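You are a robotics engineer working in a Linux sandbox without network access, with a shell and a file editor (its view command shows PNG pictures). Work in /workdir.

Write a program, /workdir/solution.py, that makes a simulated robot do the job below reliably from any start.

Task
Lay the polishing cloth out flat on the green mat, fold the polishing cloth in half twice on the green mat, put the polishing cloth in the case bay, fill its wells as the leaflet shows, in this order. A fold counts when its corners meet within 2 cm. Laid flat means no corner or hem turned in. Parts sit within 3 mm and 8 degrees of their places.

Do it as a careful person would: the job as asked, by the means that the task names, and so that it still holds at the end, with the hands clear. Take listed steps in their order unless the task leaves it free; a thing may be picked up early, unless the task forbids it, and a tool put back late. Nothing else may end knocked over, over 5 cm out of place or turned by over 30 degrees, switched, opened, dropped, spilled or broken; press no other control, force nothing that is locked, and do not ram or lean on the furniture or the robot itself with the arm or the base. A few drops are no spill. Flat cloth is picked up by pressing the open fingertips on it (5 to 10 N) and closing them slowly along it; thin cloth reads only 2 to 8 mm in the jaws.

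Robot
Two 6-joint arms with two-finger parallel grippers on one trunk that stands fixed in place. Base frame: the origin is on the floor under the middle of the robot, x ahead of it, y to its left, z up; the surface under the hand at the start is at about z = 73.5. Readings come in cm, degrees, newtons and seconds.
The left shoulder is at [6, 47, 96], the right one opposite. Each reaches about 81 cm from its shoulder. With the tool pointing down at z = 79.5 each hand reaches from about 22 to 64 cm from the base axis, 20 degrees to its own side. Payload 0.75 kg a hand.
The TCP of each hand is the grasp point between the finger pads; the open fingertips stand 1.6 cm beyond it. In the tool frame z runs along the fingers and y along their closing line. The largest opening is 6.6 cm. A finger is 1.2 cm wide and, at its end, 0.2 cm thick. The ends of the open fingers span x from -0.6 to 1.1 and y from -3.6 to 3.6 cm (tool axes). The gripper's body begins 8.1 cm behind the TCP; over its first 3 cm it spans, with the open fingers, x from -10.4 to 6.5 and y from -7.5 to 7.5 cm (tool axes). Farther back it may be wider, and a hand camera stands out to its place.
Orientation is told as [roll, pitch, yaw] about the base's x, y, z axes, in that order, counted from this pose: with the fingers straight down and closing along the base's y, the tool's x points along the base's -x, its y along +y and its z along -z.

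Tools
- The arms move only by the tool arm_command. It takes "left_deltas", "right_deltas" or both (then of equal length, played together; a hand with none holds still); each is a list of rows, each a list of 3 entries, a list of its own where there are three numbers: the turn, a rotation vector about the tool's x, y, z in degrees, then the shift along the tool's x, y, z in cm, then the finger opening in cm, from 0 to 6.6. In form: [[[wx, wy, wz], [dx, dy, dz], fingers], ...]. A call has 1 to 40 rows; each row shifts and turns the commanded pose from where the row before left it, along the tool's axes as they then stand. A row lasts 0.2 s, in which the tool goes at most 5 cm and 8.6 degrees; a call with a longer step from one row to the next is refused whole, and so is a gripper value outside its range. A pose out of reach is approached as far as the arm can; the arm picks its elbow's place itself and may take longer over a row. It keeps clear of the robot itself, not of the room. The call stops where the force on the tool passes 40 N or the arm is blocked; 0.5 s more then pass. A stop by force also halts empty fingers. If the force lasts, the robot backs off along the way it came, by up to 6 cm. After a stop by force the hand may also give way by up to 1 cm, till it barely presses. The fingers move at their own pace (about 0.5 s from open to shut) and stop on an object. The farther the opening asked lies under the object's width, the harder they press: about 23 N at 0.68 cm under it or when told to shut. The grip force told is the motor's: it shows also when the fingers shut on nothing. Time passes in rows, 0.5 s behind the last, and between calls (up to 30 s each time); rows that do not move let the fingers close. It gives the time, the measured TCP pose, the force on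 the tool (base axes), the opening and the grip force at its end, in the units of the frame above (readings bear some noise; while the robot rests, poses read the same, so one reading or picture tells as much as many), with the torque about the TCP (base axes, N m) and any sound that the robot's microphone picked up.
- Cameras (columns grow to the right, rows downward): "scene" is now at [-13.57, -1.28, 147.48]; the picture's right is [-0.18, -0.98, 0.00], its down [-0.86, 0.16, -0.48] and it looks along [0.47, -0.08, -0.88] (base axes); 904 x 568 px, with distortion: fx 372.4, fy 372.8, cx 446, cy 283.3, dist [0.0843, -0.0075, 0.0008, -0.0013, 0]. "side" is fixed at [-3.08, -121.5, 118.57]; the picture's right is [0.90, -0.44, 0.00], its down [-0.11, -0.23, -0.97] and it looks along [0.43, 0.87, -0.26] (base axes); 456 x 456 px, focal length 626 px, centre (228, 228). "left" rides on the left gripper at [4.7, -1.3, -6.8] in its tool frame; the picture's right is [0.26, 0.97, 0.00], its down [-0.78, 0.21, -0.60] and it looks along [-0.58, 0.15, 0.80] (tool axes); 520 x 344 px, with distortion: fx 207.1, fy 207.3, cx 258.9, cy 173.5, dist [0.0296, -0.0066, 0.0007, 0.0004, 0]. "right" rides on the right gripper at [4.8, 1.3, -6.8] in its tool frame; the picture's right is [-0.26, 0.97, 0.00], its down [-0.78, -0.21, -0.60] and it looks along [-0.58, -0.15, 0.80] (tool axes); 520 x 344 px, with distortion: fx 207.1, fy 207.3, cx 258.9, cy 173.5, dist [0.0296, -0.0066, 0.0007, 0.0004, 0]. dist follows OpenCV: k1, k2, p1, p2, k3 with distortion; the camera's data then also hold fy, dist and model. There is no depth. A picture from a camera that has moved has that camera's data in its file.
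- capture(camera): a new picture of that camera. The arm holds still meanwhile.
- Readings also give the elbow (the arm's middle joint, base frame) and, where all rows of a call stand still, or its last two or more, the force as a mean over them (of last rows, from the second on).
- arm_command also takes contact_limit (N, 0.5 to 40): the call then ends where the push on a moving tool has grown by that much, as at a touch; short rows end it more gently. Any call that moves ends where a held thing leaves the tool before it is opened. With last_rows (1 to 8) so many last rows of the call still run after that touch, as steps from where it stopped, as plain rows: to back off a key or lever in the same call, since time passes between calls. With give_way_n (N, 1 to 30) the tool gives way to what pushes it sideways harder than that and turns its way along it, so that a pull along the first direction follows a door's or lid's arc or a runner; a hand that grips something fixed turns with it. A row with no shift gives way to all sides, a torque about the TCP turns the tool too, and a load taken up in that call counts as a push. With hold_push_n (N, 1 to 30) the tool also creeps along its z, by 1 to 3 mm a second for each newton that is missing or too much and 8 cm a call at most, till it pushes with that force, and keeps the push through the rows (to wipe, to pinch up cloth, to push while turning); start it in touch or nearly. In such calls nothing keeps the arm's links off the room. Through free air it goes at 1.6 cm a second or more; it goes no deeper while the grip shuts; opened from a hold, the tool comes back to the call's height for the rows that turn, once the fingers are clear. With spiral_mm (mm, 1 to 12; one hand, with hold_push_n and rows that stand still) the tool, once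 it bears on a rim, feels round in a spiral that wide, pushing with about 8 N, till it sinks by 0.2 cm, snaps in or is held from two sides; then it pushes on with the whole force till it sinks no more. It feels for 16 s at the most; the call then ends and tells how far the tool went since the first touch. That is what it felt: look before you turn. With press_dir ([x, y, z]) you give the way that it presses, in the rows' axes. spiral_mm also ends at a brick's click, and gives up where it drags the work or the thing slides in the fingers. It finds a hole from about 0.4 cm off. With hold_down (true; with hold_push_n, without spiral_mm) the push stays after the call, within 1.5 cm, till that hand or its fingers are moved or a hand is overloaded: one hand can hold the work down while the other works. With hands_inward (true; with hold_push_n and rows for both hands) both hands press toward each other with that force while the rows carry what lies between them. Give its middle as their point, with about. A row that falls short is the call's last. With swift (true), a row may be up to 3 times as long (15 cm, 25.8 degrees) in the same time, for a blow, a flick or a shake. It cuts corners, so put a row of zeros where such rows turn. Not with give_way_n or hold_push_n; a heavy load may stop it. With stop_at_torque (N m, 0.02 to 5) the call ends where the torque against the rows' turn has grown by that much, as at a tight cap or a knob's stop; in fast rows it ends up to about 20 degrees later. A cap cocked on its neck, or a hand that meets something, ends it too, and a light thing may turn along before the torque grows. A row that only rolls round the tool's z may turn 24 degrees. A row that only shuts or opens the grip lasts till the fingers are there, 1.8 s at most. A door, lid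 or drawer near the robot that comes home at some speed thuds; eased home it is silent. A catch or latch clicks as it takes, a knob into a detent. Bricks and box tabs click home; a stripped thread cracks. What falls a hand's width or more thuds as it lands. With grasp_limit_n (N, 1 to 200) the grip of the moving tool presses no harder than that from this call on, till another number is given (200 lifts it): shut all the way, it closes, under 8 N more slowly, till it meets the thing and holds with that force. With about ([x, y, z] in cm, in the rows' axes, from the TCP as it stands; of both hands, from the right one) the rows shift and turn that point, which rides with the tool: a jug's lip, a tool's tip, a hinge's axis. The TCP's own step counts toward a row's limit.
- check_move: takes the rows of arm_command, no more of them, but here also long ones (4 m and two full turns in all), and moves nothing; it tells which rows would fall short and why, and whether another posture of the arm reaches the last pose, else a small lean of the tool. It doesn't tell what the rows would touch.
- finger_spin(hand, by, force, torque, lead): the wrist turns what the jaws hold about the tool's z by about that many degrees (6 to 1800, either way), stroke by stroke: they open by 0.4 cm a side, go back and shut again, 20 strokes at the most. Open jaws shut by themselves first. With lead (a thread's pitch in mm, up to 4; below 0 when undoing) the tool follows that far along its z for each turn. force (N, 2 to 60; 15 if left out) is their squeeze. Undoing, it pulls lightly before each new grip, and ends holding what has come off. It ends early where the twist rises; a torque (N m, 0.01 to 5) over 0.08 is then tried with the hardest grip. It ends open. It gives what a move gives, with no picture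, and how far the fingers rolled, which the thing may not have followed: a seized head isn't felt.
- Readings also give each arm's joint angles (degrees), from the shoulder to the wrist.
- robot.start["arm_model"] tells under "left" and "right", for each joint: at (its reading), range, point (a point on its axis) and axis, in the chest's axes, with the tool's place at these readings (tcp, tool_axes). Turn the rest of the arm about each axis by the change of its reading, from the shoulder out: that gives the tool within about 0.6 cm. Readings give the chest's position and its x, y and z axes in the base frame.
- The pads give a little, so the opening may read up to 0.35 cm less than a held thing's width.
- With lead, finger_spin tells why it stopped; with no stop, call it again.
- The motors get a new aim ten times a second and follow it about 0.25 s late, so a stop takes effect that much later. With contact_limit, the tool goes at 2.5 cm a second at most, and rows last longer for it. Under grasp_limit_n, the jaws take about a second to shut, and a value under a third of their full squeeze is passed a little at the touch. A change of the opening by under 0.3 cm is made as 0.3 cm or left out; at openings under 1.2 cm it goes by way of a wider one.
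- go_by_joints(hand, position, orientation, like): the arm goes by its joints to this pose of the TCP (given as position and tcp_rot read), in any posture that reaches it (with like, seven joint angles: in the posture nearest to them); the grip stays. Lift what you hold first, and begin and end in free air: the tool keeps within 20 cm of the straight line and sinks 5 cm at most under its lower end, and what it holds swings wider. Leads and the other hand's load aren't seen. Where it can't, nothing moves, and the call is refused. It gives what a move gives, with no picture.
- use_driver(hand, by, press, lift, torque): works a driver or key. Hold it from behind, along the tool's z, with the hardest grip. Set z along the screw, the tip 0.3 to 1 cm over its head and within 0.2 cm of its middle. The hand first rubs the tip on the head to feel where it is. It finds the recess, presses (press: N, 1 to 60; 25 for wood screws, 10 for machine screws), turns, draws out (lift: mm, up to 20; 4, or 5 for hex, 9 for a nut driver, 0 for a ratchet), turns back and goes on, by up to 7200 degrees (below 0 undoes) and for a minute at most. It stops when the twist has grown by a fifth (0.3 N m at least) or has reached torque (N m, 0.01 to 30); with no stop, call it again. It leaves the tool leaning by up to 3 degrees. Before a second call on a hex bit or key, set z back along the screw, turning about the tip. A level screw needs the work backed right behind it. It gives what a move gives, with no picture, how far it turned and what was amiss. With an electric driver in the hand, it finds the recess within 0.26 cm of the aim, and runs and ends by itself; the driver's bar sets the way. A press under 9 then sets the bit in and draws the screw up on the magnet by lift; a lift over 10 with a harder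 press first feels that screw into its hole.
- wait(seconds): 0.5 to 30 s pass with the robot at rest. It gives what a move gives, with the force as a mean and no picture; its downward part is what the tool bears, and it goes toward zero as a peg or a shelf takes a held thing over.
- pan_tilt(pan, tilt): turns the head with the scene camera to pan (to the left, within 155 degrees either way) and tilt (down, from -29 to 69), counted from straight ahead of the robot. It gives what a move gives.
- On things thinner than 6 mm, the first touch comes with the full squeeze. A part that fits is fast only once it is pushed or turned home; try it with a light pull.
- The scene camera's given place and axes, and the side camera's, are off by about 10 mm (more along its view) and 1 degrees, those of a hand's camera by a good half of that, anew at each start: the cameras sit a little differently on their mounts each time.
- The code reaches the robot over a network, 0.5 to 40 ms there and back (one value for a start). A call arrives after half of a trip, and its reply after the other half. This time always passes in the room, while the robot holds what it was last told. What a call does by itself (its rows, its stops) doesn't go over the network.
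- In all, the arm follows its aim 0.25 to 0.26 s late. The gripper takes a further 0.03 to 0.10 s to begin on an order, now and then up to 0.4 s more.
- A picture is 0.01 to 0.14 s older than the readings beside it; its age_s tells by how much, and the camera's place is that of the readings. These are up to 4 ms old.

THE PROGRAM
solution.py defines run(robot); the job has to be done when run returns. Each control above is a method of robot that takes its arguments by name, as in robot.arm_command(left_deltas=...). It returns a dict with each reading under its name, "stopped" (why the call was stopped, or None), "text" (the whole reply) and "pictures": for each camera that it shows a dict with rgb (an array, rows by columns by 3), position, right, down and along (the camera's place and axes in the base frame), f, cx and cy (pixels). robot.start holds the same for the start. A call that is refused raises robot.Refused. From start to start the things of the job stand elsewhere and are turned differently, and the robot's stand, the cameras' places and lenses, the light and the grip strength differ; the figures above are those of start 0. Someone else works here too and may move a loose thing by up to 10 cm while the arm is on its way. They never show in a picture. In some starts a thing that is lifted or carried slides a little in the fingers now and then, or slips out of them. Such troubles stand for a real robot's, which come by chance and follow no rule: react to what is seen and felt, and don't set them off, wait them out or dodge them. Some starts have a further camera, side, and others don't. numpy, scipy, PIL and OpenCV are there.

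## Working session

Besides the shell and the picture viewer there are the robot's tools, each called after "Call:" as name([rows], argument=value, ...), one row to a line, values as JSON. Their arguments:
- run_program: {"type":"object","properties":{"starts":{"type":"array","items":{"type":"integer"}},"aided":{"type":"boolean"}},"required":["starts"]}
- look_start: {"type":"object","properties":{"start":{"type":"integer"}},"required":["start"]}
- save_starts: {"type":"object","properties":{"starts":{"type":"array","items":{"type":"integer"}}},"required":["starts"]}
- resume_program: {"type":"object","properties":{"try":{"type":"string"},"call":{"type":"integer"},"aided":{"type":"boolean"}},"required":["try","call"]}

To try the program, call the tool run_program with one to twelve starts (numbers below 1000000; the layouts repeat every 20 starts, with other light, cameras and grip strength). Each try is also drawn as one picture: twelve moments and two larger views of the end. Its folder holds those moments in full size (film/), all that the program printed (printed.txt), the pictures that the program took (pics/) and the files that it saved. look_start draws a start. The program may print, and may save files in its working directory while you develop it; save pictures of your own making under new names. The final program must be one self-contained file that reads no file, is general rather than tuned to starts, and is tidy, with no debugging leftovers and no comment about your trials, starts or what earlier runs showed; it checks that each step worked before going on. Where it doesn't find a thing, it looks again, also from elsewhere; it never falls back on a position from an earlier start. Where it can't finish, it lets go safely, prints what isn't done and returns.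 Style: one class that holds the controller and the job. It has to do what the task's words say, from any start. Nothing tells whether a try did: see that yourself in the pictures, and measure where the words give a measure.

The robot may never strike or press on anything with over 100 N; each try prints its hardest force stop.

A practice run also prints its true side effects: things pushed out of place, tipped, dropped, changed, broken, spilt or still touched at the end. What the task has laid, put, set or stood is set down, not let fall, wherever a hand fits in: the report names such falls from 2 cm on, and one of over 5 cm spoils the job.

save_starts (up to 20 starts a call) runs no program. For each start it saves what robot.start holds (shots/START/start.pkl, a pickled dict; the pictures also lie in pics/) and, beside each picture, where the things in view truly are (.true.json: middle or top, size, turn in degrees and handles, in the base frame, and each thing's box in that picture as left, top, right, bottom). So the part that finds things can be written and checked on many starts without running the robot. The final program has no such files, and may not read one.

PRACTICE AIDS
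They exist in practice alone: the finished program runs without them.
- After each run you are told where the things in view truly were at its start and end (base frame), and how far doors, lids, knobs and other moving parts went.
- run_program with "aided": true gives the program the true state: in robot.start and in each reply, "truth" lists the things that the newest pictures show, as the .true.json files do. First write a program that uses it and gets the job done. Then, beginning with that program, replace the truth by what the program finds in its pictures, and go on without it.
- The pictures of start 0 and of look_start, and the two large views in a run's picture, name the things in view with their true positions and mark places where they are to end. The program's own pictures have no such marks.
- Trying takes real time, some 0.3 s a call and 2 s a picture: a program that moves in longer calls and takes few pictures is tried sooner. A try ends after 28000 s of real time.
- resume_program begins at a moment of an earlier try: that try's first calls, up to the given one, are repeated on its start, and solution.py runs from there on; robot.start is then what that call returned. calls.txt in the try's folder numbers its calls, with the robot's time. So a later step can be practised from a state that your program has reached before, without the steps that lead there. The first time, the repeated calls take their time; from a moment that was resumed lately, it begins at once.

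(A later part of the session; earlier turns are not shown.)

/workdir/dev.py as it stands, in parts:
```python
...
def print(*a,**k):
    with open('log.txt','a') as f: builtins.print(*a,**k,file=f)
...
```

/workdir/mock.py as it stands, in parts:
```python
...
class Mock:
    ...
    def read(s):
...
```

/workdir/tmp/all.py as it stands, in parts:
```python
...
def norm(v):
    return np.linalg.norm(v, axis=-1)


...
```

View /workdir/tmp/m.png

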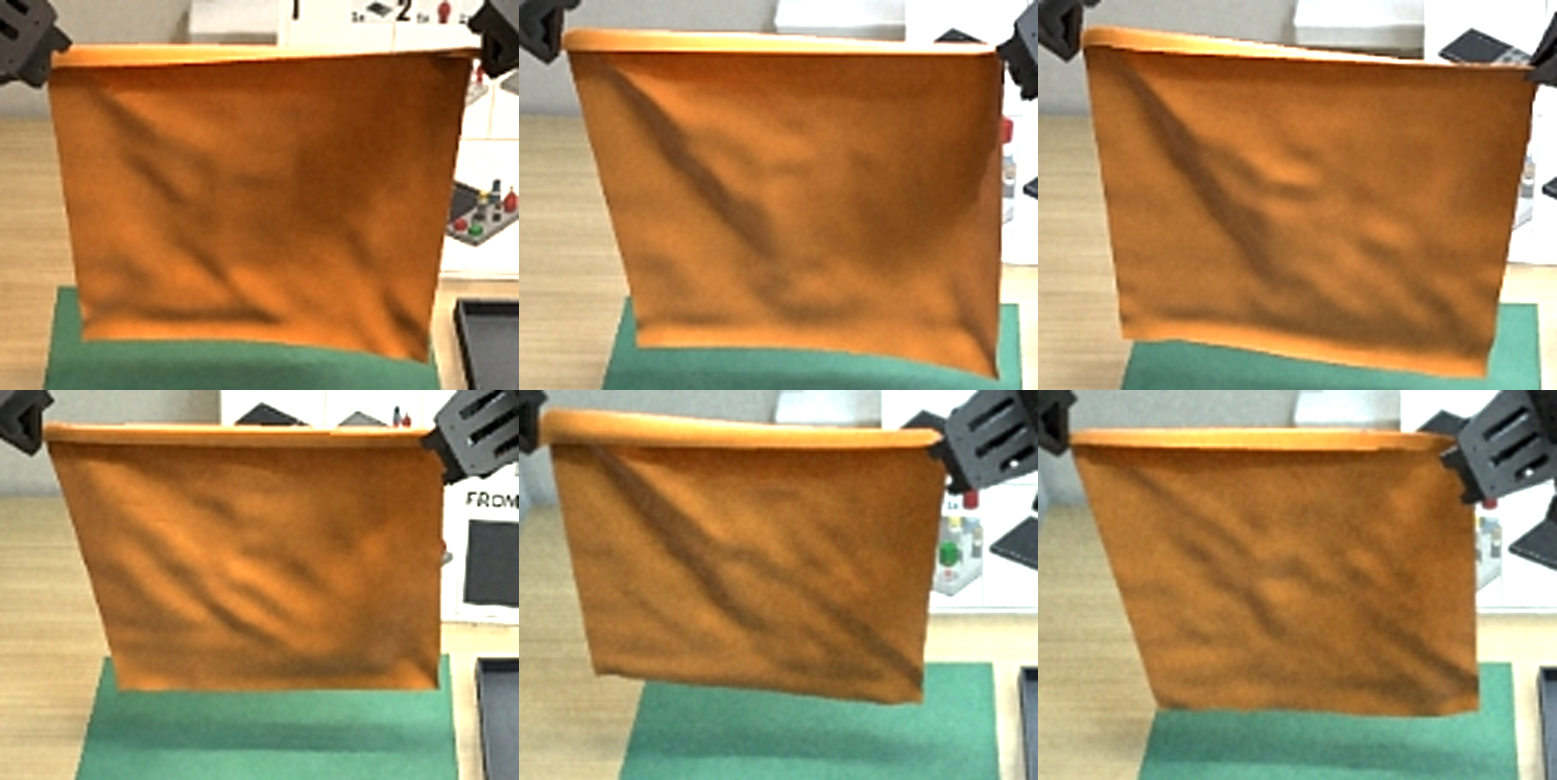

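```bash
cd /workdir; sed -n '/SNAP 1 /,/SNAP 2 /p' runs/103_start527/log.txt | cut -c1-330; cat tmp/t7.py | head -30; cat tmp/exp_full.py
```

```text
[39] SNAP 1 see t=55.3 [[-6.5, 29.2, 1.5], [-10.7, 26.1, -0.1], [-13.0, -1.9, 0.7], [1.8, 19.6, 0.0]] top 78.7 open 0.28
    area 236 sides 14.8 31.2 over 11.5 | [ 2.3 19.4] y-150 a92 b0.4 r10,6 d0.5 | [-12.3  30.4] y-52 a84 b0.5 r8,8 d0.9 | [-5.  29.3] y-154 a57 b1.0 r8,4 d3.7 | [-12.5  -0.9] y76 a20 b2.1 r5,32 d7.4
[39] flat? area 236 hems [31.2 14.3 31.3 14.5] angles [90. 84. 20. 90.] blunt [4.  0.5 2.1 4. ] over 11.5 t=55.3
[39] hem (np.float64(2.9), np.float64(-1.0)) t=55.3
[51] miss [array([0.08, 0.06]), array([0.19, 0.22])] t=66.3
[51] down off [array([-0.08, -0.06,  0.09]), array([-0.19, -0.22,  0.21])] t=66.3 | l at [ 1.2 18.3  0.1] lag [ 0.2  0.2 -1.1] yaw 30 lean 1 F [-17.6, 13.3, 14.6] op 4.39 gf 0.2 | r at [-13.   -0.9   0.2] lag [-0.2  0.4 -0.9] yaw 72 lean 1 F [-13.5, -17.6, 14.3] op 4.56 gf 0.1
[54] pinch t=69.5 | l at [ 1.  18.5  1.3] lag [ 0.3 -0.1  1.3] yaw 30 lean 1 F [14.8, -9.1, -5.0] op 0.17 gf 32.4 | r at [-12.8  -1.3   1.3] lag [0.  0.6 1.3] yaw 72 lean 1 F [5.9, 5.8, -5.1] op 0.17 gf 31.9
[63] hang 26.3 way -1 t=80.8 | l at [-15.3  13.4  32.6] lag [1.3 1.6 0.4] yaw 44 lean 25 F [7.2, -19.1, 3.1] op 0.17 gf 32.2 | r at [-15.1 -13.2  32.8] lag [ 1.1 -1.8  0.2] yaw 137 lean 25 F [7.6, 18.3, 3.5] op 0.14 gf 31.9
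[65] laid t=88.8 | l at [ 9.9 12.4  0.6] lag [ 0.6  1.1 -0.3] yaw 45 lean 24 F [-1.0, -0.4, 3.1] op 0.17 gf 31.9 | r at [ 10.3 -12.6   0.7] lag [ 0.2 -1.  -0.4] yaw 135 lean 14 F [2.3, 2.8, 3.4] op 0.14 gf 31.8
R A@92
[69] SNAP 2 see t=98.3 [[-17.6, 16.6, 0.1], [-17.5, -13.0, 0.2], [11.2, -13.1, 1.3], [10.8, 13.9, 1.2]] top 75.9 open 0.91
# before/after views of lays of one kind: python3 tmp/t7.py B 102 ...
import sys,glob,re,cv2,numpy as np
ims=[]
for r in sys.argv[2:]:
  for d in sorted(glob.glob(f'runs/{r}*')):
    n=None; cost=None
    for l in open(d+'/log.txt'):
        m=re.search(r'SNAP (\d+)',l)
        if m: n=int(m.group(1))
        m=re.search(r'hem \((?:np.float64\()?([\d.]+)',l)
        if m: cost=m.group(1)
        m=re.search(r'hang ([\d.]+).*?op ([\d.]+).*op ([\d.]+)',l)
        if m: hang=m.groups()
        if l.startswith('R %s@'%sys.argv[1]) and 26<float(hang[0])<31.5:
            for k in (n,n+1):
                im=cv2.imread(d+'/top_%02d.png'%k)
                if im is None: im=ims[-1]*0
                else: im=cv2.resize(im[30:400,170:540],(235,235),interpolation=cv2.INTER_AREA)
                cv2.putText(im,'%s %d %s'%(d[-3:],k,cost if k==n else ' '.join(hang)),(3,12),0,.42,(0,255,255)); ims.append(im)
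cols=8; ims+=[ims[0]*0]*(-len(ims)%cols); cv2.imwrite('tmp/m.png',np.vstack([np.hstack(ims[i:i+cols]) for i in range(0,len(ims),cols)])); print(len(ims))
import sys; sys.path.insert(0,'/workdir')
from dev import *
from dev import print
import traceback
class X(Dev):
    LIMIT=620
    across=0
    def see_cloth(s):
        if s.robot.clock>s.LIMIT and len(s.done)<2: raise RuntimeError('time')
        s.sight=super().see_cloth(); return s.sight
    def is_flat(s,sight,lenience=0):
        r=super().is_flat(sight,lenience)
        if r: report(s,'flat %s'%r,sight)
        return r
    def draw_out(s,sight,f): print('R draw'); return super().draw_out(sight,f)
    def unfold(s,sight): print('R unfold'); return super().unfold(sight)
    def lay_out(s,c,way): r=super().lay_out(c,way); print('R','AB'[int(way>0)]+('' if r else '-fail')+'@%.0f'%s.robot.clock); return r
    def pull_corners(s,sight): print('R pull'); return super().pull_corners(sight)
    def attempt(s,step,sight):
        res=[]; r=super().attempt(lambda x:res.append(step(x)),sight); n=step.__name__
        print('R',n,res[0],r and 'a%.0f %s'%(r['area'],np.round(r['sides'],1)),'t=%.0f'%s.robot.clock)
        if s.corners() is None: return r
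        if n=='fold_once' and r: strip_report(s,r)
        if n=='fold_again' and res[0]: square_report(s,s.across)
        return r
    def cloth_in_bay(s):
        r=super().cloth_in_bay(); s.snap('bay'); s.bay(r); return r
    def bay(s,r):
        c=s.corners(); b=s.in_case(*BAY[:2])
        if c is not None: print('R bay',r,((c-b)@s.case_axes)[:,:2].mean(0).round(1),'z',(c[:,2]-FLOOR_Z).round(1),'SPREAD %.2f'%norm(c[:,None]-c[None]).max())
    def fill_well(s,name):
        s.LIMIT=1e9; t=s.robot.clock; r=super().fill_well(name); s.park(); cam=s.snap(name)
        foot,like=s.search_part(cam,s.colour_maps(cam),name,s.seat(name)+grid(2.5,2.5,0.25))
        c=s.thing('optics care case'); ts=[t for t in s.robot.truth if t['name']==(name if 'filter' not in name else 'colour filter')]
        tt=min(ts,key=lambda t:norm((np.array(t['centre'])+s.offset()-s.seat(name))[:2])) if ts else None
        print('R part',name,r,'%.0fs'%(s.robot.clock-t),'true foot',tt and (tt['foot_top_z'][0],tt['tilt']),'seen',(foot-s.seat(name))[:2].round(1),'%.2f'%like)
        return r
def run(robot):
    s=Dev(robot); s.__class__=X
    try:
        s.work(); s.park(); s.snap('end'); s.bay('end'); parts_truth(s)
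    except Exception: print(traceback.format_exc())
    finally: s.held=None; s.look_away()
```

```bash
cd /workdir; cat > tmp/t8.py <<'E'
# first A lays: pinch depth against span and what followed
import sys,glob,re,numpy as np
rows=[]
for r in sys.argv[1:]:
  for d in sorted(glob.glob(f'runs/{r}*')):
    L=open(d+'/log.txt').read().split('\n'); c=None; down={}
    for i,l in enumerate(L):
        m=re.search(r'SNAP \d+ \w+ t=[\d.]+ (\[\[.*\]\])',l)
        if m: c=np.array(eval(m.group(1))); down={}
        if 'down off' in l:
            for h,p,y in re.findall(r'\| (\w) at \[(.*?)\] lag .*? yaw (-?\d+)',l): down[h]=(np.array(p.split(),float),float(y))
        m=re.search(r'hang ([\d.]+) way -1.*?op ([\d.]+).*op ([\d.]+)',l)
        if m and len(down)==2:
            out=[]
            for h in 'lr':
                p,y=down[h]; k=np.linalg.norm((c-p)[:,:2],axis=1).argmin(); u=np.array([np.cos(np.radians(y)),np.sin(np.radians(y))]); u*=np.sign(u@(c.mean(0)-p)[:2])
                v=(p-c[k])[:2]; out.append((k,v@u,np.cross(u,v),c[k][2]))
            nxt=[x.split()[1].split('@')[0] for x in L[i:] if x.startswith('R ')][1:5]
            n=next((j for j,x in enumerate(nxt) if x!='pull'),4)
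            rows.append((float(m.group(1)),d[5:],out,m.group(2),m.group(3),n,nxt[n] if n<len(nxt) else '?')); break
for s,d,o,a,b,n,x in sorted(rows): print(s,d,' | '.join('c%d in %.1f side %.1f z %.1f'%t for t in o),a,b,n,x)
E
python3 tmp/t8.py 093 095 096 102 103 2>/dev/null
```

```text
24.3 102_start517 c0 in 1.1 side 0.2 z 0.3 | c3 in -2.3 side -2.3 z 0.1 0.17 0.17 0 B-fail
25.8 102_start509 c3 in 1.1 side 0.3 z 0.4 | c2 in 1.2 side -0.7 z 0.9 0.04 0.19 0 draw
25.9 096_start482 c3 in 1.0 side 0.4 z 0.6 | c2 in 1.4 side -0.4 z 0.2 0.04 0.21 0 A
26.1 093_start400 c3 in 1.0 side 0.4 z 0.1 | c2 in 1.7 side 0.1 z 2.1 0.18 0.17 0 flat
26.2 103_start532 c3 in 0.9 side -0.0 z 0.1 | c2 in 1.6 side 0.1 z 1.4 0.19 0.19 1 B
26.3 103_start527 c3 in 1.2 side 0.8 z 0.0 | c2 in 1.0 side 0.3 z 0.7 0.17 0.14 1 B
26.3 103_start530 c3 in 1.1 side 0.1 z 0.2 | c2 in 1.3 side 0.5 z 0.1 0.17 0.17 1 flat
26.4 096_start467 c3 in 1.1 side -1.1 z -0.1 | c2 in 0.9 side 0.2 z 0.7 0.2 0.17 1 B
26.5 093_start427 c3 in 1.0 side 0.3 z -0.1 | c2 in 1.2 side -0.3 z 0.9 0.23 0.2 0 flat
26.5 095_start447 c3 in 1.2 side -0.2 z -0.1 | c2 in 1.5 side 0.1 z 1.0 0.23 0.23 0 lay
26.7 093_start414 c3 in 1.3 side 0.3 z 0.4 | c2 in 2.0 side 0.3 z 0.8 0.14 0.17 0 flat
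26.9 095_start458 c3 in 1.4 side -0.1 z 0.1 | c2 in 1.0 side -0.4 z 0.4 0.2 0.23 2 lay
27.1 103_start533 c3 in 1.6 side 0.4 z 0.1 | c2 in 0.8 side -0.6 z 1.2 0.18 0.2 1 B
27.2 096_start488 c3 in 1.2 side -0.1 z 0.1 | c2 in 0.9 side 0.8 z 0.9 0.18 0.22 2 flat
27.2 096_start491 c3 in 0.9 side 0.1 z 0.3 | c2 in 1.5 side 0.1 z 0.7 0.07 0.17 2 flat
27.3 095_start441 c3 in 1.2 side 0.4 z 0.1 | c2 in 1.3 side 0.6 z 0.8 0.19 0.2 2 lay
27.3 096_start461 c3 in 1.1 side 0.4 z 0.1 | c2 in 1.5 side 0.3 z 1.2 0.13 0.19 3 B
27.4 102_start510 c3 in 1.0 side 0.1 z 0.3 | c2 in 1.4 side 0.3 z 0.1 0.2 0.22 2 flat
27.5 095_start443 c3 in 1.3 side -0.2 z 0.1 | c2 in 1.2 side 0.0 z 1.3 0.18 0.21 2 lay
27.5 102_start501 c3 in 1.3 side 0.3 z 0.1 | c2 in 1.6 side 0.0 z 0.7 0.11 0.17 2 B
27.6 093_start406 c3 in 1.0 side 0.1 z 0.1 | c2 in 1.2 side 0.0 z 0.1 0.18 0.18 0 flat
27.7 102_start513 c3 in 1.2 side 0.5 z 0.1 | c2 in 1.6 side -0.1 z 1.2 0.18 0.22 3 B
27.7 102_start515 c3 in 0.8 side -0.3 z 0.1 | c2 in 1.3 side -0.1 z 0.5 0.08 0.2 2 flat
27.8 093_start408 c3 in 0.9 side -0.0 z 0.1 | c2 in 1.6 side 0.4 z 0.8 0.07 0.18 0 flat
27.8 096_start496 c3 in 1.4 side -0.1 z 0.1 | c2 in 1.1 side -0.1 z 0.1 0.19 0.16 3 B
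27.9 093_start404 c3 in 0.9 side 0.2 z 0.1 | c2 in 1.4 side 0.0 z 0.3 0.11 0.17 0 flat
27.9 096_start464 c3 in 0.5 side 0.7 z 0.1 | c2 in 1.0 side 0.4 z 1.0 0.1 0.2 2 flat
27.9 103_start520 c3 in 1.4 side 0.3 z 0.1 | c2 in 1.3 side -0.4 z 1.2 0.19 0.19 1 flat
28.0 095_start445 c3 in -1.6 side 0.4 z 0.1 | c2 in 1.1 side 0.3 z 1.2 0.22 0.19 0 lay
28.1 102_start514 c3 in 1.6 side 0.5 z 0.4 | c2 in 1.2 side -0.0 z 0.1 0.14 0.2 3 flat
28.1 103_start535 c3 in 1.1 side 0.3 z 0.1 | c2 in 0.4 side 0.3 z 0.1 0.3 0.21 1 B
28.2 093_start438 c3 in 1.0 side -0.1 z 0.1 | c2 in 1.6 side -0.1 z 0.5 0.07 0.22 0 flat
28.2 102_start507 c3 in 1.6 side -0.1 z -0.1 | c2 in 1.3 side 0.0 z 1.1 0.17 0.2 1 flat
28.3 093_start402 c3 in 0.4 side 0.0 z 0.6 | c2 in 1.5 side 0.0 z 1.1 0.07 0.2 0 flat
28.3 096_start480 c3 in 1.1 side 0.4 z 0.1 | c2 in 1.2 side -0.4 z 0.6 0.17 0.17 1 flat
28.3 103_start524 c3 in 1.1 side 0.3 z 0.1 | c2 in 1.2 side 0.0 z 0.3 0.06 0.18 1 flat
28.3 103_start526 c3 in 1.0 side 0.4 z 0.1 | c2 in 1.3 side 0.0 z 0.2 0.19 0.19 2 flat
28.4 093_start421 c3 in 1.3 side 0.2 z 0.1 | c2 in 1.0 side -0.1 z 0.9 0.14 0.21 0 flat
28.4 102_start500 c3 in 0.6 side 0.4 z 0.1 | c2 in 1.5 side -0.3 z 1.2 0.07 0.18 2 flat
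28.5 095_start444 c0 in 0.0 side 0.1 z 0.1 | c3 in 1.3 side -1.2 z 0.1 0.12 0.12 1 lay
28.5 095_start449 c3 in 0.5 side 0.2 z 0.4 | c2 in 1.6 side -0.1 z 0.1 0.09 0.15 2 lay
28.5 096_start499 c3 in 1.0 side 0.2 z 0.1 | c2 in 1.1 side -0.1 z 1.3 0.2 0.12 1 flat
28.5 102_start512 c3 in 1.2 side 0.3 z 0.1 | c2 in 1.0 side -0.2 z 0.8 0.16 0.2 1 flat
28.9 093_start430 c3 in 1.3 side 0.0 z 0.2 | c2 in 1.1 side -0.1 z 0.1 0.17 0.19 0 flat
28.9 103_start528 c3 in 0.8 side 0.3 z 0.1 | c2 in 1.8 side 0.6 z 0.9 0.2 0.2 1 flat
29.1 103_start522 c3 in 0.6 side 0.0 z 0.6 | c2 in 1.3 side -0.1 z 0.3 0.17 0.18 1 flat
29.3 095_start442 c3 in 0.4 side 0.2 z 0.6 | c2 in 1.7 side -0.1 z 0.7 0.07 0.2 1 flat
29.6 102_start505 c3 in -1.8 side 0.3 z 0.1 | c2 in 1.4 side 0.4 z 1.1 0.32 0.22 0 draw
30.2 095_start440 c2 in -0.5 side 2.9 z 0.1 | c0 in -0.3 side -3.5 z 0.1 0.2 0.35 0 lay
30.4 103_start525 c3 in -1.2 side -0.0 z 0.1 | c2 in 1.1 side -0.5 z 0.6 0.19 0.19 3 draw
30.5 096_start465 c3 in -2.4 side 0.3 z 0.1 | c2 in 1.2 side 0.5 z 2.1 0.14 0.17 0 draw
30.6 095_start452 c2 in -3.9 side 7.4 z 0.1 | c0 in -2.2 side -3.7 z 0.1 0.17 0.29 0 lay
34.4 103_start537 c3 in 2.0 side -8.0 z 0.1 | c2 in 1.6 side 0.5 z 1.9 0.0 0.26 0 A
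34.7 093_start425 c3 in -1.9 side 0.1 z 0.1 | c2 in 1.9 side 0.3 z 1.1 0.02 0.22 0 draw
35.1 096_start463 c1 in -3.7 side 0.4 z 0.1 | c2 in 1.6 side 0.1 z 2.1 0.18 0.18 0 B
35.3 102_start503 c1 in -3.5 side -0.2 z 0.1 | c2 in 1.2 side 0.1 z 1.3 0.22 0.19 0 B
36.6 095_start454 c1 in -3.8 side 0.9 z 0.1 | c2 in 0.7 side -0.1 z 0.2 0.16 0.16 0 draw
37.1 096_start474 c1 in -3.2 side 0.7 z 0.1 | c2 in 1.1 side -0.1 z 0.2 0.08 0.23 0 draw
```

```bash
cd /workdir; for d in runs/0[2-6]*; do n=$(basename $d); echo "$n $(wc -l < $d/solution.py) $(grep -hE '^def |^class |^#|^    def ' $d/solution.py | sed -E 's/\(.*//; s/def //; s/^ +//' | tr '\n' ' ' | cut -c1-110)"; done | awk '!s[substr($1,1,3)]++'
```

```text
020_start0 27 run 
021_start0 29 fmt run 
022_start0 14 run 
023_start0 27 run 
024_start0 32 run 
025_start0 15 run 
026_start0 32 run 
027_start0 14 run 
028_start0 26 run 
029_start0 26 run 
030_start0 18 run 
031_start0 18 run 
032_start0 22 run 
033_start0 22 run 
034_start0 29 run 
035_start0 15 run 
036_start0 15 run 
037_start0 14 run 
038_start0 28 run 
039_start0 28 run 
040_start0 29 run 
041_start0 29 run 
042_start0 39 run 
043_start0 39 run 
044_start0 39 run 
045_start0 26 run 
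046_start0 26 run 
047_start0 24 run 
048_start0 29 run rep 
049_start0 29 run rep 
050_start0 6 run 
051_start0 8 run 
052_start0 8 run 
053_start0 8 run 
054_start0 8 run 
055_start0 27 run 
056_start0 27 run 
057_start0 28 run 
058_start0 28 run 
059_start0 28 run 
060_start0 28 run 
061_start0 9 run 
062_start0 9 run 
063_start0 9 run 
064_start0 8 run 
065_start0 8 run 
066_start0 8 run 
067_start0 16 run 
068_start0 19 run pic 
069_start23 19 run pic 
```

```bash
cd /workdir; for n in 036 040 042 045 047; do echo "=== $n"; tail -n +4 runs/${n}_start0/solution.py | cut -c1-190 | head -24; done
```

```text
=== 036
def run(robot):
    s=Dev.restore(robot,'033_start0',9); v=variant(); h='left'
    c=s.corners(); a,b=(c[0]+c[3])/2,(c[1]+c[2])/2; inward=np.cross(UP,unit(at_height(a-b,0)))
    inset,extra,lean=((0.9,1.3,24),(0.0,0.8,24))[v]
    p=at_height(a+(b-a)*0.4+inward*inset,MAT_Z+0.3); R=tool_axes(heading(-inward),lean)
    s.approach({h:(p+UP*14,R)},OPEN); refit(s,h)
    s.approach({h:(p+UP*4,R)},5); s.touch_down({h:(p,R)}); s.trace('pressed',[h])
    s.move(h,s.aim(h)[0]-UP*extra,step=0.4); s.trace('harder',[h]); s.shot(h,'pressed',half=90)
    s.grip({h:[2.5,2.5]}); s.shot(h,'half',half=90)
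    s.grip({h:[0,0]}); s.trace('closed',[h]); s.shot(h,'closed',half=90)
    s.move(h,p+UP*3,R,0,step=0.8,rest=2); s.trace('up',[h]); s.shot(h,'up',half=90)
    s.move(h,p+UP*8,R,0,step=1,rest=1); s.shot(h,'up',half=130); view(s,'side','up',p+UP*4,12); s.snap('up')
=== 040
def run(robot):
    s=Dev.restore(robot,'023_start0',10); h='right'; v=variant()
    op,z,d,ins=((4.6,1.2,6.5,1.0),(4.6,2.5,6,0.7))[v]
    o,cs,A=s.see_cloth(); T=lambda x,y:near(cs,s.on_mat(x,y))['tip']
    a,b=T(-11,15),T(-11,-15); inward=np.cross(unit(a-b),UP); along=unit(a-b)
    e=o[norm(o-(a+b)/2).argmin()]
    p=at_height(e+inward*ins,MAT_Z+0.3)
    pinch(s,{h:level_spot(s,h,p,heading(inward),(180,),20)},op)
    R=s.aim(h)[1]; s.shot(h,'R')
    for f in np.linspace(0.2,1,5): s.steer({h:(p-inward*d*f+UP*z,R)})
    s.trace('drag',[h]); s.snap('dragged'); c=s.corners()
    mid=at_height(c.mean(0),MAT_Z+0.9); q=s.pose(h)[0]; q=mid+inward*((q-mid)@inward+12.7)
    S=level_spot(s,'left',q,heading(inward),(0,),14); print('hem spot',q-s.mat,lean_of(S[1]))
    s.approach({'left':(q+UP*12+along*10,S[1])},OPEN); s.play(s.route([{'left':(q+UP*7,S[1],None)}],3)); s.shot('left','over',q+UP*2,100)
    for dz in (4,3,2,1.2,0.6,0.2,0): s.steer({'left':(q+UP*dz,S[1])})
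    s.trace('low',['left']); s.shot('left','low',half=110)
    s.grip({'left':[0,0]}); s.trace('closed',['left']); s.shot('left','closed',half=110); s.snap('both')
    st={k:s.station(k) for k in HANDS}; g=s.hand_gap(); c=at_height(s.pose('left')[0]+s.pose('right')[0],0)/2
    H=lambda dy,z,span:{k:(at_height(c+inward*SIDE[k]*span/2+along*dy,MAT_Z+z),st[k][1],st[k][2]) for k in HANDS}
    s.carry([H(0,17,g)],1.5); span=taut(s,lambda sp:H(0,17,sp),g,4,1.6); print('gap',g,'span',span)
    s.snap('hung'); view(s,'side','hung',at_height(c,MAT_Z+11),12); view(s,'scene','hung',at_height(c,MAT_Z+11),12)
    s.carry([H(9,16.5,span)],1); s.robot.wait(seconds=1)
    print(s.carry([H(9,14.5,span),H(1,7.5,span),H(-5,3.2,span),H(-8,1.3,span)],3))
    s.trace('laid',HANDS); s.let_go(*HANDS)
=== 042
def run(robot):
    s=Dev.restore(robot,'023_start0',10); v=variant()
    o,cs,A=s.see_cloth(); T=lambda x,y:near(cs,s.on_mat(x,y))['tip']
    a,b=T(-11,15),T(-11,-15); inward=np.cross(unit(a-b),UP); along=unit(a-b)
    if v==0:
        h='left'; p=at_height(a-along*2.5+inward*1.0,MAT_Z+0.2)
        pinch(s,{h:level_spot(s,h,p,heading(inward),(0,),0)},4.0)
        s.move(h,p+UP*1.5+along*14+inward*2,step=1.5); s.let_go(h)
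        o,cs,A=s.see_cloth(); c=s.corners()
        k=c[[0,3]].mean(0); al=unit(at_height(c[0]-c[1],0)); inw=np.cross(UP,al)
        q=at_height(k-al*4+inw*1.2,TABLE_Z+0.2); print('spot',q-s.mat)
        pinch(s,{h:level_spot(s,h,q,heading(-inw),(0,),0)},4.6); s.shot(h,'up2')
        s.move(h,q+UP*7,step=1.5,rest=1); s.trace('up',[h]); s.shot(h,'up7',half=90); s.snap('up')
        return
    d=(0,1.2,1.8)[v]; h='left'
    c=s.corners(); hem=(c[0]+c[1])/2
    S=lambda p:level_spot(s,h,at_height(p,MAT_Z+0.3),heading(inward),(0,),14)
    slide(s,h,*S(hem-inward*2),-inward*d); s.snap('slid')
    s.move(h,hem+UP*3.5,rest=1); s.shot(h,'slid',hem,80)
    pts,pl=s.cloth_outline(s.look(h),hem); m=pl&(np.abs((pts-hem)@along)<3)&(np.abs((pts-hem)@inward)<2); e=np.median((pts[m]-hem)@inward); print('edge',e,m.sum())
    q=hem+inward*(e-0.05)
    s.touch_down({h:S(q)}); s.trace('pressed',[h]); s.shot(h,'pressed',half=90)
    s.grip({h:[0,0]}); s.shot(h,'closed'); s.move(h,q+UP*3,S(q)[1],0,step=1,rest=1); s.trace('up',[h]); s.shot(h,'up',half=90); s.snap('L')
    p=at_height((a+b)/2+inward*1.7,MAT_Z+0.3)
=== 045
def run(robot):
    s=Dev.restore(robot,'023_start0',10); v=variant()
    o,cs,A=s.see_cloth(); T=lambda x,y:near(cs,s.on_mat(x,y))['tip']
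    a,b=T(-11,15),T(-11,-15); inward=np.cross(unit(a-b),UP); along=unit(a-b)
    d,inset=((1.2,0.05),(1.8,0.3),(1.8,0.05))[v]; h='left'
    hem=at_height(T(4,15)+T(4,-15),0)/2+UP*MAT_Z; fold=(a+b)/2
    S=lambda p:level_spot(s,h,at_height(p,MAT_Z+0.3),heading(inward),(0,),14)
    Rr=lambda p:level_spot(s,'right',at_height(p,MAT_Z+0.3),heading(inward),(180,),24)
    slide(s,h,*S(hem-inward*2),-inward*d)
    s.move(h,hem+UP*4); s.approach({'right':(fold+UP*4,Rr(fold)[1])},4.6); s.shot(h,'slid',hem,80)
    q=edge_at(s,h,hem,along,inward)-inward*inset; p=edge_at(s,'right',fold,along,inward)+inward*0.9
    sp={h:S(q),'right':Rr(p)}
    s.touch_down(sp); s.trace('pressed',HANDS); s.shot(h,'pressed',half=90)
    s.grip({k:[0,0] for k in HANDS}); s.play(s.route([{k:(p+UP*3,R,0) for k,(p,R) in sp.items()}],0.8)); s.trace('up',HANDS); s.shot(h,'up',half=90); s.shot('right','up',half=90); s.snap('bo
    st={k:s.station(k) for k in HANDS}; g=s.hand_gap(); c=at_height(s.pose('left')[0]+s.pose('right')[0],0)/2
    H=lambda dy,z,span:{k:(at_height(c+inward*SIDE[k]*span/2+along*dy,MAT_Z+z),st[k][1],st[k][2]) for k in HANDS}
    s.carry([H(0,17,g)],1.5); span=taut(s,lambda sp:H(0,17,sp),g,3,1.4); print('gap',g,'span',span)
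    s.snap('hung'); view(s,'side','hung',at_height(c,MAT_Z+9),12); view(s,'scene','hung',at_height(c,MAT_Z+9),12)
    s.carry([H(9,16.5,span)],1); s.robot.wait(seconds=1)
    print(s.carry([H(9,15.5,span),H(0,8,span),H(-6,3.5,span),H(-9,1.3,span)],3))
    s.trace('laid',HANDS); s.let_go(*HANDS)
    s.play(s.route([{k:(s.aim(k)[0]+vec(0,SIDE[k]*10,8),s.aim(k)[1],None) for k in HANDS}],3))
    s.see_cloth(); spread(s)
=== 047
def run(robot):
    s=Dev.restore(robot,'015_start0',5)
    o,cs,A=s.see_cloth(); T=lambda x,y:near(cs,s.on_mat(x,y))['tip']; c=s.corners()
    tm={'left':(c[0]+c[3])/2,'right':(c[1]+c[2])/2}
    m={h:(T(-15,15*SIDE[h])+T(15,15*SIDE[h]))/2 for h in HANDS}; ac=unit(m['left']-m['right']); inw={h:-ac*SIDE[h] for h in HANDS}
    s.approach({h:(m[h]+UP*14,s.leaning(h,m[h]+UP*14,heading(inw[h]))) for h in HANDS},OPEN)
    for h in HANDS:
        e=s.edge_middle(s.look_placed(h),m[h],inw[h]); print(h,'head',m[h]-tm[h],'hand',e-tm[h]); m[h]=e
    sp={h:s.level_spot(h,m[h]+inw[h]*1.0,heading(inw[h])) for h in HANDS}
    s.approach({h:(p+UP*4,R) for h,(p,R) in sp.items()},4.8); td(s,sp)
    s.grip({h:[0,0] for h in sp}); s.play(s.route([{h:(p+UP*2,R,0) for h,(p,R) in sp.items()}],0.8)); s.trace('pinch',sp)
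    s.grip_turn={h:0 for h in HANDS}
    c=(m['left']+m['right'])/2; g=s.hand_gap(); H=s.ridge_stations
    s.carry([H(c,heading(ac),g,8),H(c,heading(ac),g,17)],1.5)
    psi=0; n=toward(psi+90); Q=vec(s.mat[0]-2.5,12.5,0)
    print(s.carry([H(Q-n*13,45,g,17,20),H(Q-n*13,psi,g,17,20)],2))
    span=taut(s,lambda sp:H(Q-n*13,psi,sp,16.5,20),g); print('gap',g,'span',span); s.trace('taut',HANDS); s.snap('hung')
    print(s.carry([H(Q-n*19,psi,span,15.5,20),H(Q-n*10,psi,span,8,20),H(Q-n*4,psi,span,3,10),H(Q,psi,span,1,0)],3.5))
    s.trace('laid',HANDS); s.snap('laid')
    s.let_go(*HANDS)
    s.see_cloth(); c=s.corners(); print('off',c[0]-c[3],c[1]-c[2])
```

```bash
cd /workdir; for r in 103_start528 102_start507 102_start510 103_start524 103_start522 103_start520 103_start537; do echo == $r; awk '/R fold1/{f=1} /R square along/{print; exit} f' runs/$r/log.txt | grep -E "hem .* fold|down off|pinch t|laid t|R square|STOP" | tail -6 | sed -E 's/ gf [0-9.]+//g; s/array//g; s/ +/ /g' | cut -c1-290; done
```

```text
== 103_start528
 [157] STOP stopped in row 5 (left hand): the held thing left the tool; the commanded pose is now the measured one
[161] down off [([-0.22, -0.12, 0.15]), ([-0.1 , 0.35, 0.16])] t=196.5 | l at [-2.2 2.2 0.2] lag [-0.1 0.2 -1.8] yaw 0 lean 1 F [-10.8, 12.3, 16.2] op 4.42 | r at [-15.8 2.5 0.5] lag [-0. -0.2 -1.3] yaw 2 lean 27 F [-5.3, -13.9, 13.8] op 4.39
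[164] pinch t=200.2 | l at [-2.2 2.6 1.5] lag [ 0.2 -0.3 1.2] yaw 1 lean 1 F [4.8, -5.2, -4.9] op 0.82 | r at [-15.9 1.6 1.6] lag [0.2 0.5 1.3] yaw 1 lean 26 F [-1.2, -0.2, -5.3] op 0.17
[164] R square at [-8.96 2.16 0. ] 0 cost 12 rolls [ 0. 18.] t=200.2
[169] laid t=210.4 | l at [-2.2 2.1 1.1] lag [-0.1 0.5 -0.5] yaw -0 lean 0 F [-5.7, 4.8, 2.3] op 0.2 | r at [-15.8 1.9 1.2] lag [ 0.4 -0.2 0.5] yaw -4 lean 31 F [1.9, 7.0, -4.6] op 0.2
R square along [ 1.7 -0.6 -1.3 0.1] out [ 0.9 -1. -1.4 1.4] z [0.1 0.2 0.1 1. ] SPREAD 3.78 #5
== 102_start507
[140] hem [-3.4 -0.85 0.1 ] fold [-17.89 -1.25 0.1 ] width 14.49 t=174.7
[150] down off [([-0.02, 0.01, 0.06]), ([ 0.15, -0.07, 0.1 ])] t=185.8 | r at [-3.5 -0.8 0.2] lag [-0.5 0.3 -1.4] yaw 1 lean 2 F [-9.9, -10.8, 14.8] op 4.36 | l at [-16.9 -1.3 0.4] lag [-0.1 0.5 -1.4] yaw 2 lean 27 F [-5.9, 12.6, 13.0] op 4.39
[153] pinch t=189.5 | r at [-3.9 -1.4 1. ] lag [0.4 0.5 1.7] yaw 1 lean 2 F [-1.7, -1.3, -5.3] op 0.2 | l at [-16.9 -0.6 1.6] lag [-0.2 -0.7 1.3] yaw 2 lean 26 F [0.6, 0.7, -7.1] op 0.2
[153] R square at [-9. -4.01 0. ] -15 cost 11 rolls [12. 30.] t=189.5
[158] laid t=199.5 | l at [-15.4 -2.3 1.3] lag [-0.6 -0.2 -0.3] yaw -18 lean 29 F [-1.0, 4.2, 3.6] op 0.2 | r at [-2.5 -5.8 1.4] lag [0.4 0. 0.9] yaw -15 lean 30 F [7.2, 5.9, -7.4] op 0.2
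R square along [ 1.5 0.3 -3.2 1.4] out [ 0.1 -0.1 1.3 -1.3] z [0.4 0.2 0.1 0.8] SPREAD 5.35 #5
== 102_start510
[407] hem [ 0.17 -1.96 0.1 ] fold [-14.56 -2.17 0.1 ] width 14.72 t=491.0
[417] down off [([-0.02, -0.16, 0.06]), ([-0.08, 0.04, 0.24])] t=502.6 | l at [ 0. -2.1 0.2] lag [-0.2 0.3 -1.5] yaw 1 lean 0 F [-7.7, 6.7, 13.5] op 4.26 | r at [-13.8 -2.1 0.6] lag [-0.1 -0.4 -1.6] yaw 1 lean 27 F [-6.2, -13.3, 12.8] op 4.33
[420] pinch t=506.5 | l at [-0.1 -1.8 1.7] lag [ 0.1 -0.2 1. ] yaw 0 lean 1 F [12.6, -12.7, -5.1] op 0.15 | r at [-13.6 -2.9 1.4] lag [-0.1 0.7 1.5] yaw 1 lean 26 F [0.7, 4.5, -5.4] op 0.2
[420] R square at [-3. -2. 0.] 30 cost 10 rolls [ 9. 21.] t=506.5
[425] laid t=517.0 | l at [3. 1.4 1. ] lag [-0.4 -0.1 -0. ] yaw 30 lean 9 F [9.1, -7.1, 0.8] op 0.15 | r at [-9.1 -5.6 1.3] lag [0.3 0.1 0.7] yaw 25 lean 33 F [4.8, 10.1, -6.3] op 0.18
R square along [ 2. -1.2 -0.9 0.1] out [ 0.3 -0.4 -0.6 0.8] z [0.4 0.2 0.1 0.2] SPREAD 3.26 #18
== 103_start524
[159] hem [-3.48 3.18 0.1 ] fold [-18.01 3.38 0.1 ] width 14.54 t=196.6
[168] down off [([ 0.13, -0.03, 0.07]), ([ 0.08, -0.13, 0.13])] t=203.7 | l at [-3.4 3.1 0.2] lag [ 0. 0.3 -1.7] yaw -1 lean 6 F [-13.7, 14.0, 15.4] op 4.28 | r at [-17.1 3.2 0.5] lag [-0.1 -0.5 -1.6] yaw -1 lean 30 F [-7.9, -13.3, 16.3] op 4.28
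[171] pinch t=207.4 | l at [-3.8 3.7 1.5] lag [ 0.2 -0.6 1.2] yaw -1 lean 5 F [4.4, -5.7, -4.1] op 0.16 | r at [-17.2 3. 2. ] lag [-0.1 0.4 1. ] yaw -1 lean 30 F [5.2, 13.8, -5.8] op 0.24
[171] R square at [-8.97 2.11 0. ] 0 cost 13 rolls [-6. 18.] t=207.4
[176] laid t=217.2 | l at [-2.1 1.9 1.4] lag [-0.1 -0.4 -0.1] yaw 0 lean 9 F [5.3, -5.6, -0.1] op 0.16 | r at [-15.8 2. 1.3] lag [-0.1 0.1 0.8] yaw -5 lean 35 F [5.8, 12.4, -6.5] op 0.26
R square along [ 0.3 -0.3 0.2 -0.2] out [ 0.5 -0.3 -0.8 0.6] z [0.6 0.3 0.1 0.9] SPREAD 1.66 #5
== 103_start522
[142] hem [ 0.63 -2.78 0.1 ] fold [-13.77 -3.13 0.1 ] width 14.40 t=172.8
[151] down off [([ 0.03, -0.11, 0. ]), ([-0.03, -0.03, 0.12])] t=179.3 | l at [ 0.6 -2.9 0.1] lag [-0.3 0.4 -1.8] yaw 1 lean 1 F [-12.2, 11.4, 17.3] op 4.32 | r at [-13. -3.1 0.4] lag [-0.2 -0. -1.2] yaw 2 lean 26 F [-5.1, -12.9, 12.9] op 4.26
[154] pinch t=183.1 | l at [-0. -2.4 1.3] lag [ 0.6 -0.4 1.4] yaw 1 lean 2 F [-0.1, 0.1, -4.9] op 0.17 | r at [-13.2 -3.7 1. ] lag [0.2 0.6 1.9] yaw 2 lean 26 F [-0.3, 1.4, -4.5] op 0.23
[154] R square at [-3. 0.04 0. ] 30 cost 9 rolls [15. 27.] t=183.1
[159] laid t=194.2 | l at [3. 3.2 1. ] lag [-0. 0.5 0.2] yaw 30 lean 14 F [15.5, -12.9, -0.3] op 0.17 | r at [-8.7 -3.4 1.4] lag [0.3 0.2 1.3] yaw 24 lean 37 F [7.4, 11.8, -6.6] op 0.23
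R square along [ 0. -0. 0.4 -0.4] out [ 0.8 -0.6 -0.6 0.4] z [0.4 0.3 0.1 0.9] SPREAD 1.53 #5
== 103_start520
[140] hem [-3.62 0.31 0.1 ] fold [-18.12 -0.08 0.1 ] width 14.50 t=175.1
[153] down off [([-0.21, 0.12, 0.14]), ([0.06, 0.14, 0.13])] t=188.2 | l at [-3.9 0.4 0.2] lag [ 0.1 0.1 -1.8] yaw 1 lean 1 F [-13.5, 13.2, 18.3] op 4.32 | r at [-17.3 0.1 0.4] lag [-0.6 -0.1 -1.7] yaw 2 lean 27 F [-6.8, -14.1, 15.9] op 4.16
[156] pinch t=191.8 | l at [-4.2 0.6 1.6] lag [ 0.5 -0.3 1.1] yaw 1 lean 1 F [-3.5, 3.0, -3.3] op 0.16 | r at [-17.2 -0.5 1.5] lag [-0.1 0.5 1.4] yaw 2 lean 26 F [3.7, 13.2, -5.5] op 0.26
[156] R square at [-6. -0.11 0. ] 15 cost 14 rolls [-6. 21.] t=191.8
[161] laid t=201.8 | l at [0.3 1.7 0.7] lag [0.6 0.8 0.5] yaw 15 lean 6 F [13.4, -11.8, -2.2] op 0.16 | r at [-12.6 -1.9 1.3] lag [-0.1 0.1 0.8] yaw 10 lean 33 F [6.3, 11.2, -4.8] op 0.29
R square along [ 0.9 0. 0.3 -1.2] out [ 0.1 -0.4 -0.3 0.6] z [0.5 0.3 0.1 1.1] SPREAD 2.28 #5
== 103_start537
[224] hem [-2.26 -0.71 0.1 ] fold [-16.58 -0.03 0.1 ] width 14.33 t=302.6
[234] down off [([-0.02, 0.13, 0.04]), ([0.14, 0.01, 0.13])] t=311.7 | l at [-2.4 -0.6 0.1] lag [-0.5 -0.3 -1.6] yaw -3 lean 1 F [-7.0, 11.5, 15.2] op 4.22 | r at [-15.6 -0.1 0.4] lag [-0.6 -0. -1.7] yaw -3 lean 27 F [-5.7, -17.8, 17.5] op 4.29
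[237] pinch t=315.4 | l at [-2.7 -0.7 1.9] lag [0.3 0. 0.8] yaw -3 lean 1 F [11.3, -14.0, -4.3] op 0.26 | r at [-15.9 -0.4 1.7] lag [0.1 0.4 1.2] yaw -2 lean 26 F [3.8, 11.9, -5.8] op 0.18
[237] R square at [-6. 0.02 0. ] 15 cost 11 rolls [ 6. 15.] t=315.4
[242] laid t=326.1 | l at [0.3 1.8 1.1] lag [0. 0.1 0.4] yaw 15 lean 6 F [4.8, -5.2, -0.6] op 0.26 | r at [-12.6 -1.7 1.4] lag [ 0.7 -1. -0.2] yaw 12 lean 30 F [3.1, 13.2, -1.3] op 0.22
R square along [-0.8 0.6 1.3 -1. ] out [ 0.6 0.1 -0.5 -0.2] z [0.2 0.1 0.3 0.1] SPREAD 2.36 #7
```

```bash
cd /workdir; python3 sq.py 5 17 103_start528:4,5 103_start524:4,5 103_start526:5 103_start520:4 103_start537:6 103_start533:7,8 103_start522:4; rm -f log.txt; tail -12 runs/103_start533/log.txt | sed -E 's/ gf [0-9.]+//g; s/array//g; s/ +/ /g' | cut -c1-250
```

```text
R fold1 top-lower left [0.2 0.3 0.2] right [-0.1 0.4 0.3] hem [-3.7 -3.2 0.5] sides [15. 30.1] #7
[216] far left scene [-2.94 -3.05 0.1 ] [-17.84 -3.19 0.1 ] t=280.8
[231] slid 2.3,14 2.2,8 1.1,9 0.7,9 0.6,10 0.4,10 t=292.7 | l at [-6.5 -3.1 0.3] lag [-3. -0.8 -1.7] yaw 2 lean 2 F [13.3, -3.5, 11.0] op 4.62
[231] slid [-2.29 -0.03 0.03] t=292.7
[235] hem [-3.8 -3.06 0.1 ] fold [-18.04 -3.19 0.1 ] width 14.24 t=297.1
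[245] miss [([-0.08, 0.15]), ([-0.03, -0.24])] t=304.4
[246] miss [([-0.08, 0.15]), ([0.06, 0.13])] t=306.7
[247] down off [([ 0.08, -0.15, 0.19]), ([-0.06, -0.13, 0.26])] t=307.4 | l at [-3.8 -3.2 0.3] lag [-0.2 0.4 -1.3] yaw 0 lean 2 F [-9.1, 8.8, 13.2] op 4.35 | r at [-17.3 -3.3 0.6] lag [ 0.3 -0.3 -1.5] yaw 1 lean 26 F [-4.8, -8.1, 13.6] op 4.34
[250] pinch t=311.1 | l at [-3.9 -3. 2.2] lag [ 0. -0.1 0.5] yaw 1 lean 0 F [-6.9, 8.2, -1.1] op 0.01 | r at [-17.4 -3.9 1.3] lag [0.2 0.7 1.6] yaw 1 lean 26 F [0.7, -1.6, -5.5] op 0.22
[256] SNAP 8 see t=320.8 [[-4.5, 10.4, 0.6], [-4.7, -18.3, 0.4], [-4.9, -17.9, 0.7], [-4.8, 10.3, 0.7]] top 76.2 open 0.48
 area 409 sides 15.9 28.6 over 0.6 | [-3.9 10.5] y-133 a87 b0.3 r16,31 d0.1 | [ -4.1 -18.2] y131 a87 b0.4 r30,16 d0.2 | [-19. -16.6] y35 a93 b0.3 r12,16 d0.2 | [-19.2 9.2] y-37 a93 b0.4 r23,15 d0.4
R fold_again False a409 [15.9 28.6] t=321
```

View /workdir/tmp/m.png

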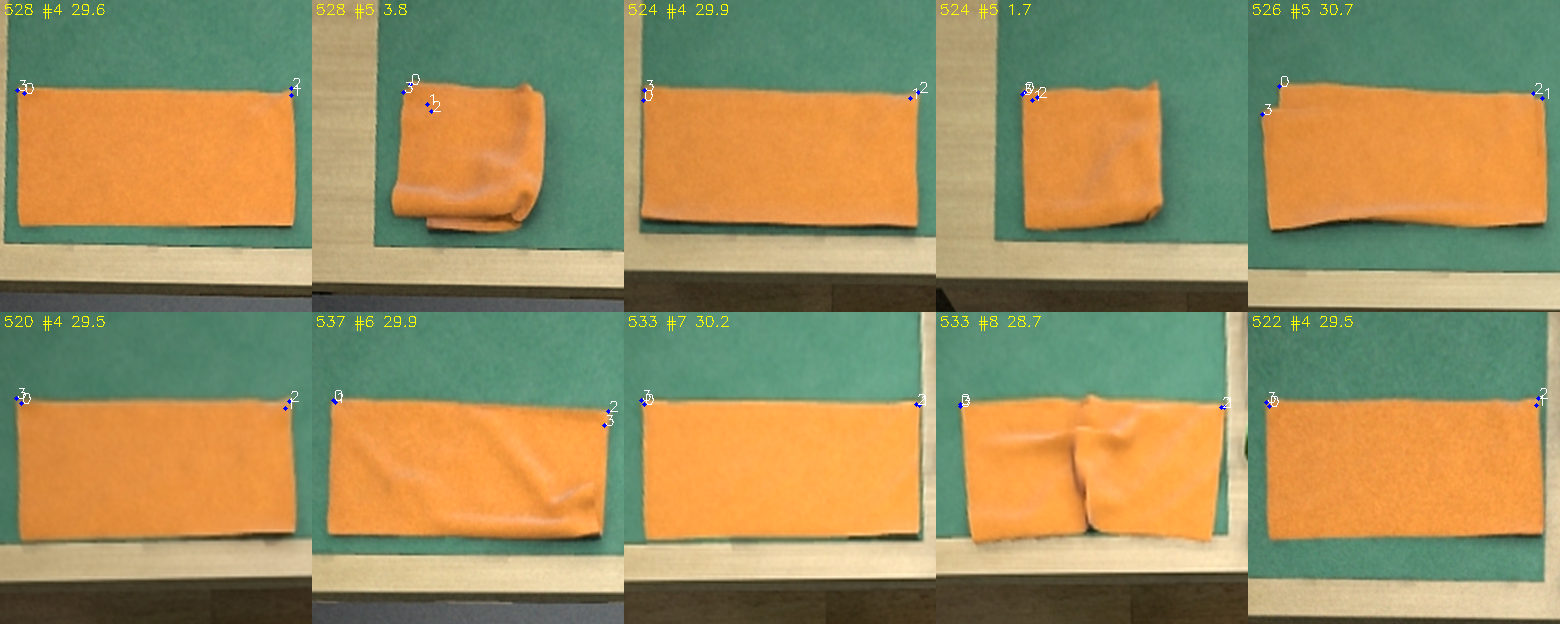

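```bash
cd /workdir; cat > tmp/t9.py <<'E'
import sys,glob,re,cv2,numpy as np
ims=[]
for r in sys.argv[1:]:
    d=f'runs/{r}'; L=open(d+'/log.txt').read().split('\n')
    i=next(i for i,l in enumerate(L) if re.search(r'hem .* fold .* width',l)); n=int(L[i][1:].split(']')[0])
    far=[l for l in L[:i] if re.search(r'\] far (left|right)',l)][-1].split()[2]
    sp=next((l.split('SPREAD')[1][:5] for l in L[i:] if 'SPREAD' in l),'')
    fs=sorted(glob.glob(d+'/pics/*.png'),key=lambda f:int(f.split('/')[-1].split('_')[0])); fs=[f for f in fs if not f.split('/')[-1].startswith('000')]
    caps=[int(re.match(r'\d+',l).group()) for l in open(d+'/calls.txt') if 'capture' in l]
    k=sum(c<=n for c in caps)
    for f in fs[k-2:k]:
        im=cv2.imread(f)[::-1,::-1][130:344,150:370].astype(np.float32); g=im.mean(2); m=np.median(g[im[...,2]>1.5*im[...,0]])
        im=np.clip(im/m*125,0,255).astype(np.uint8); im=cv2.resize(im,None,fx=1.18,fy=1.18,interpolation=cv2.INTER_CUBIC); cv2.putText(im,d[-3:]+sp+' '+f.split('_')[-1][0],(3,14),0,.5,(0,255,255)); ims.append(im)
cols=6; ims+=[ims[0]*0]*(-len(ims)%cols); cv2.imwrite('tmp/m.png',np.vstack([np.hstack(ims[i:i+cols]) for i in range(0,len(ims),cols)]))
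E
python3 tmp/t9.py 103_start522 103_start524 103_start530 103_start520 103_start528 103_start537 102_start507 102_start510 102_start514 102_start500 102_start512 103_start533
```

```text
(no output)
```

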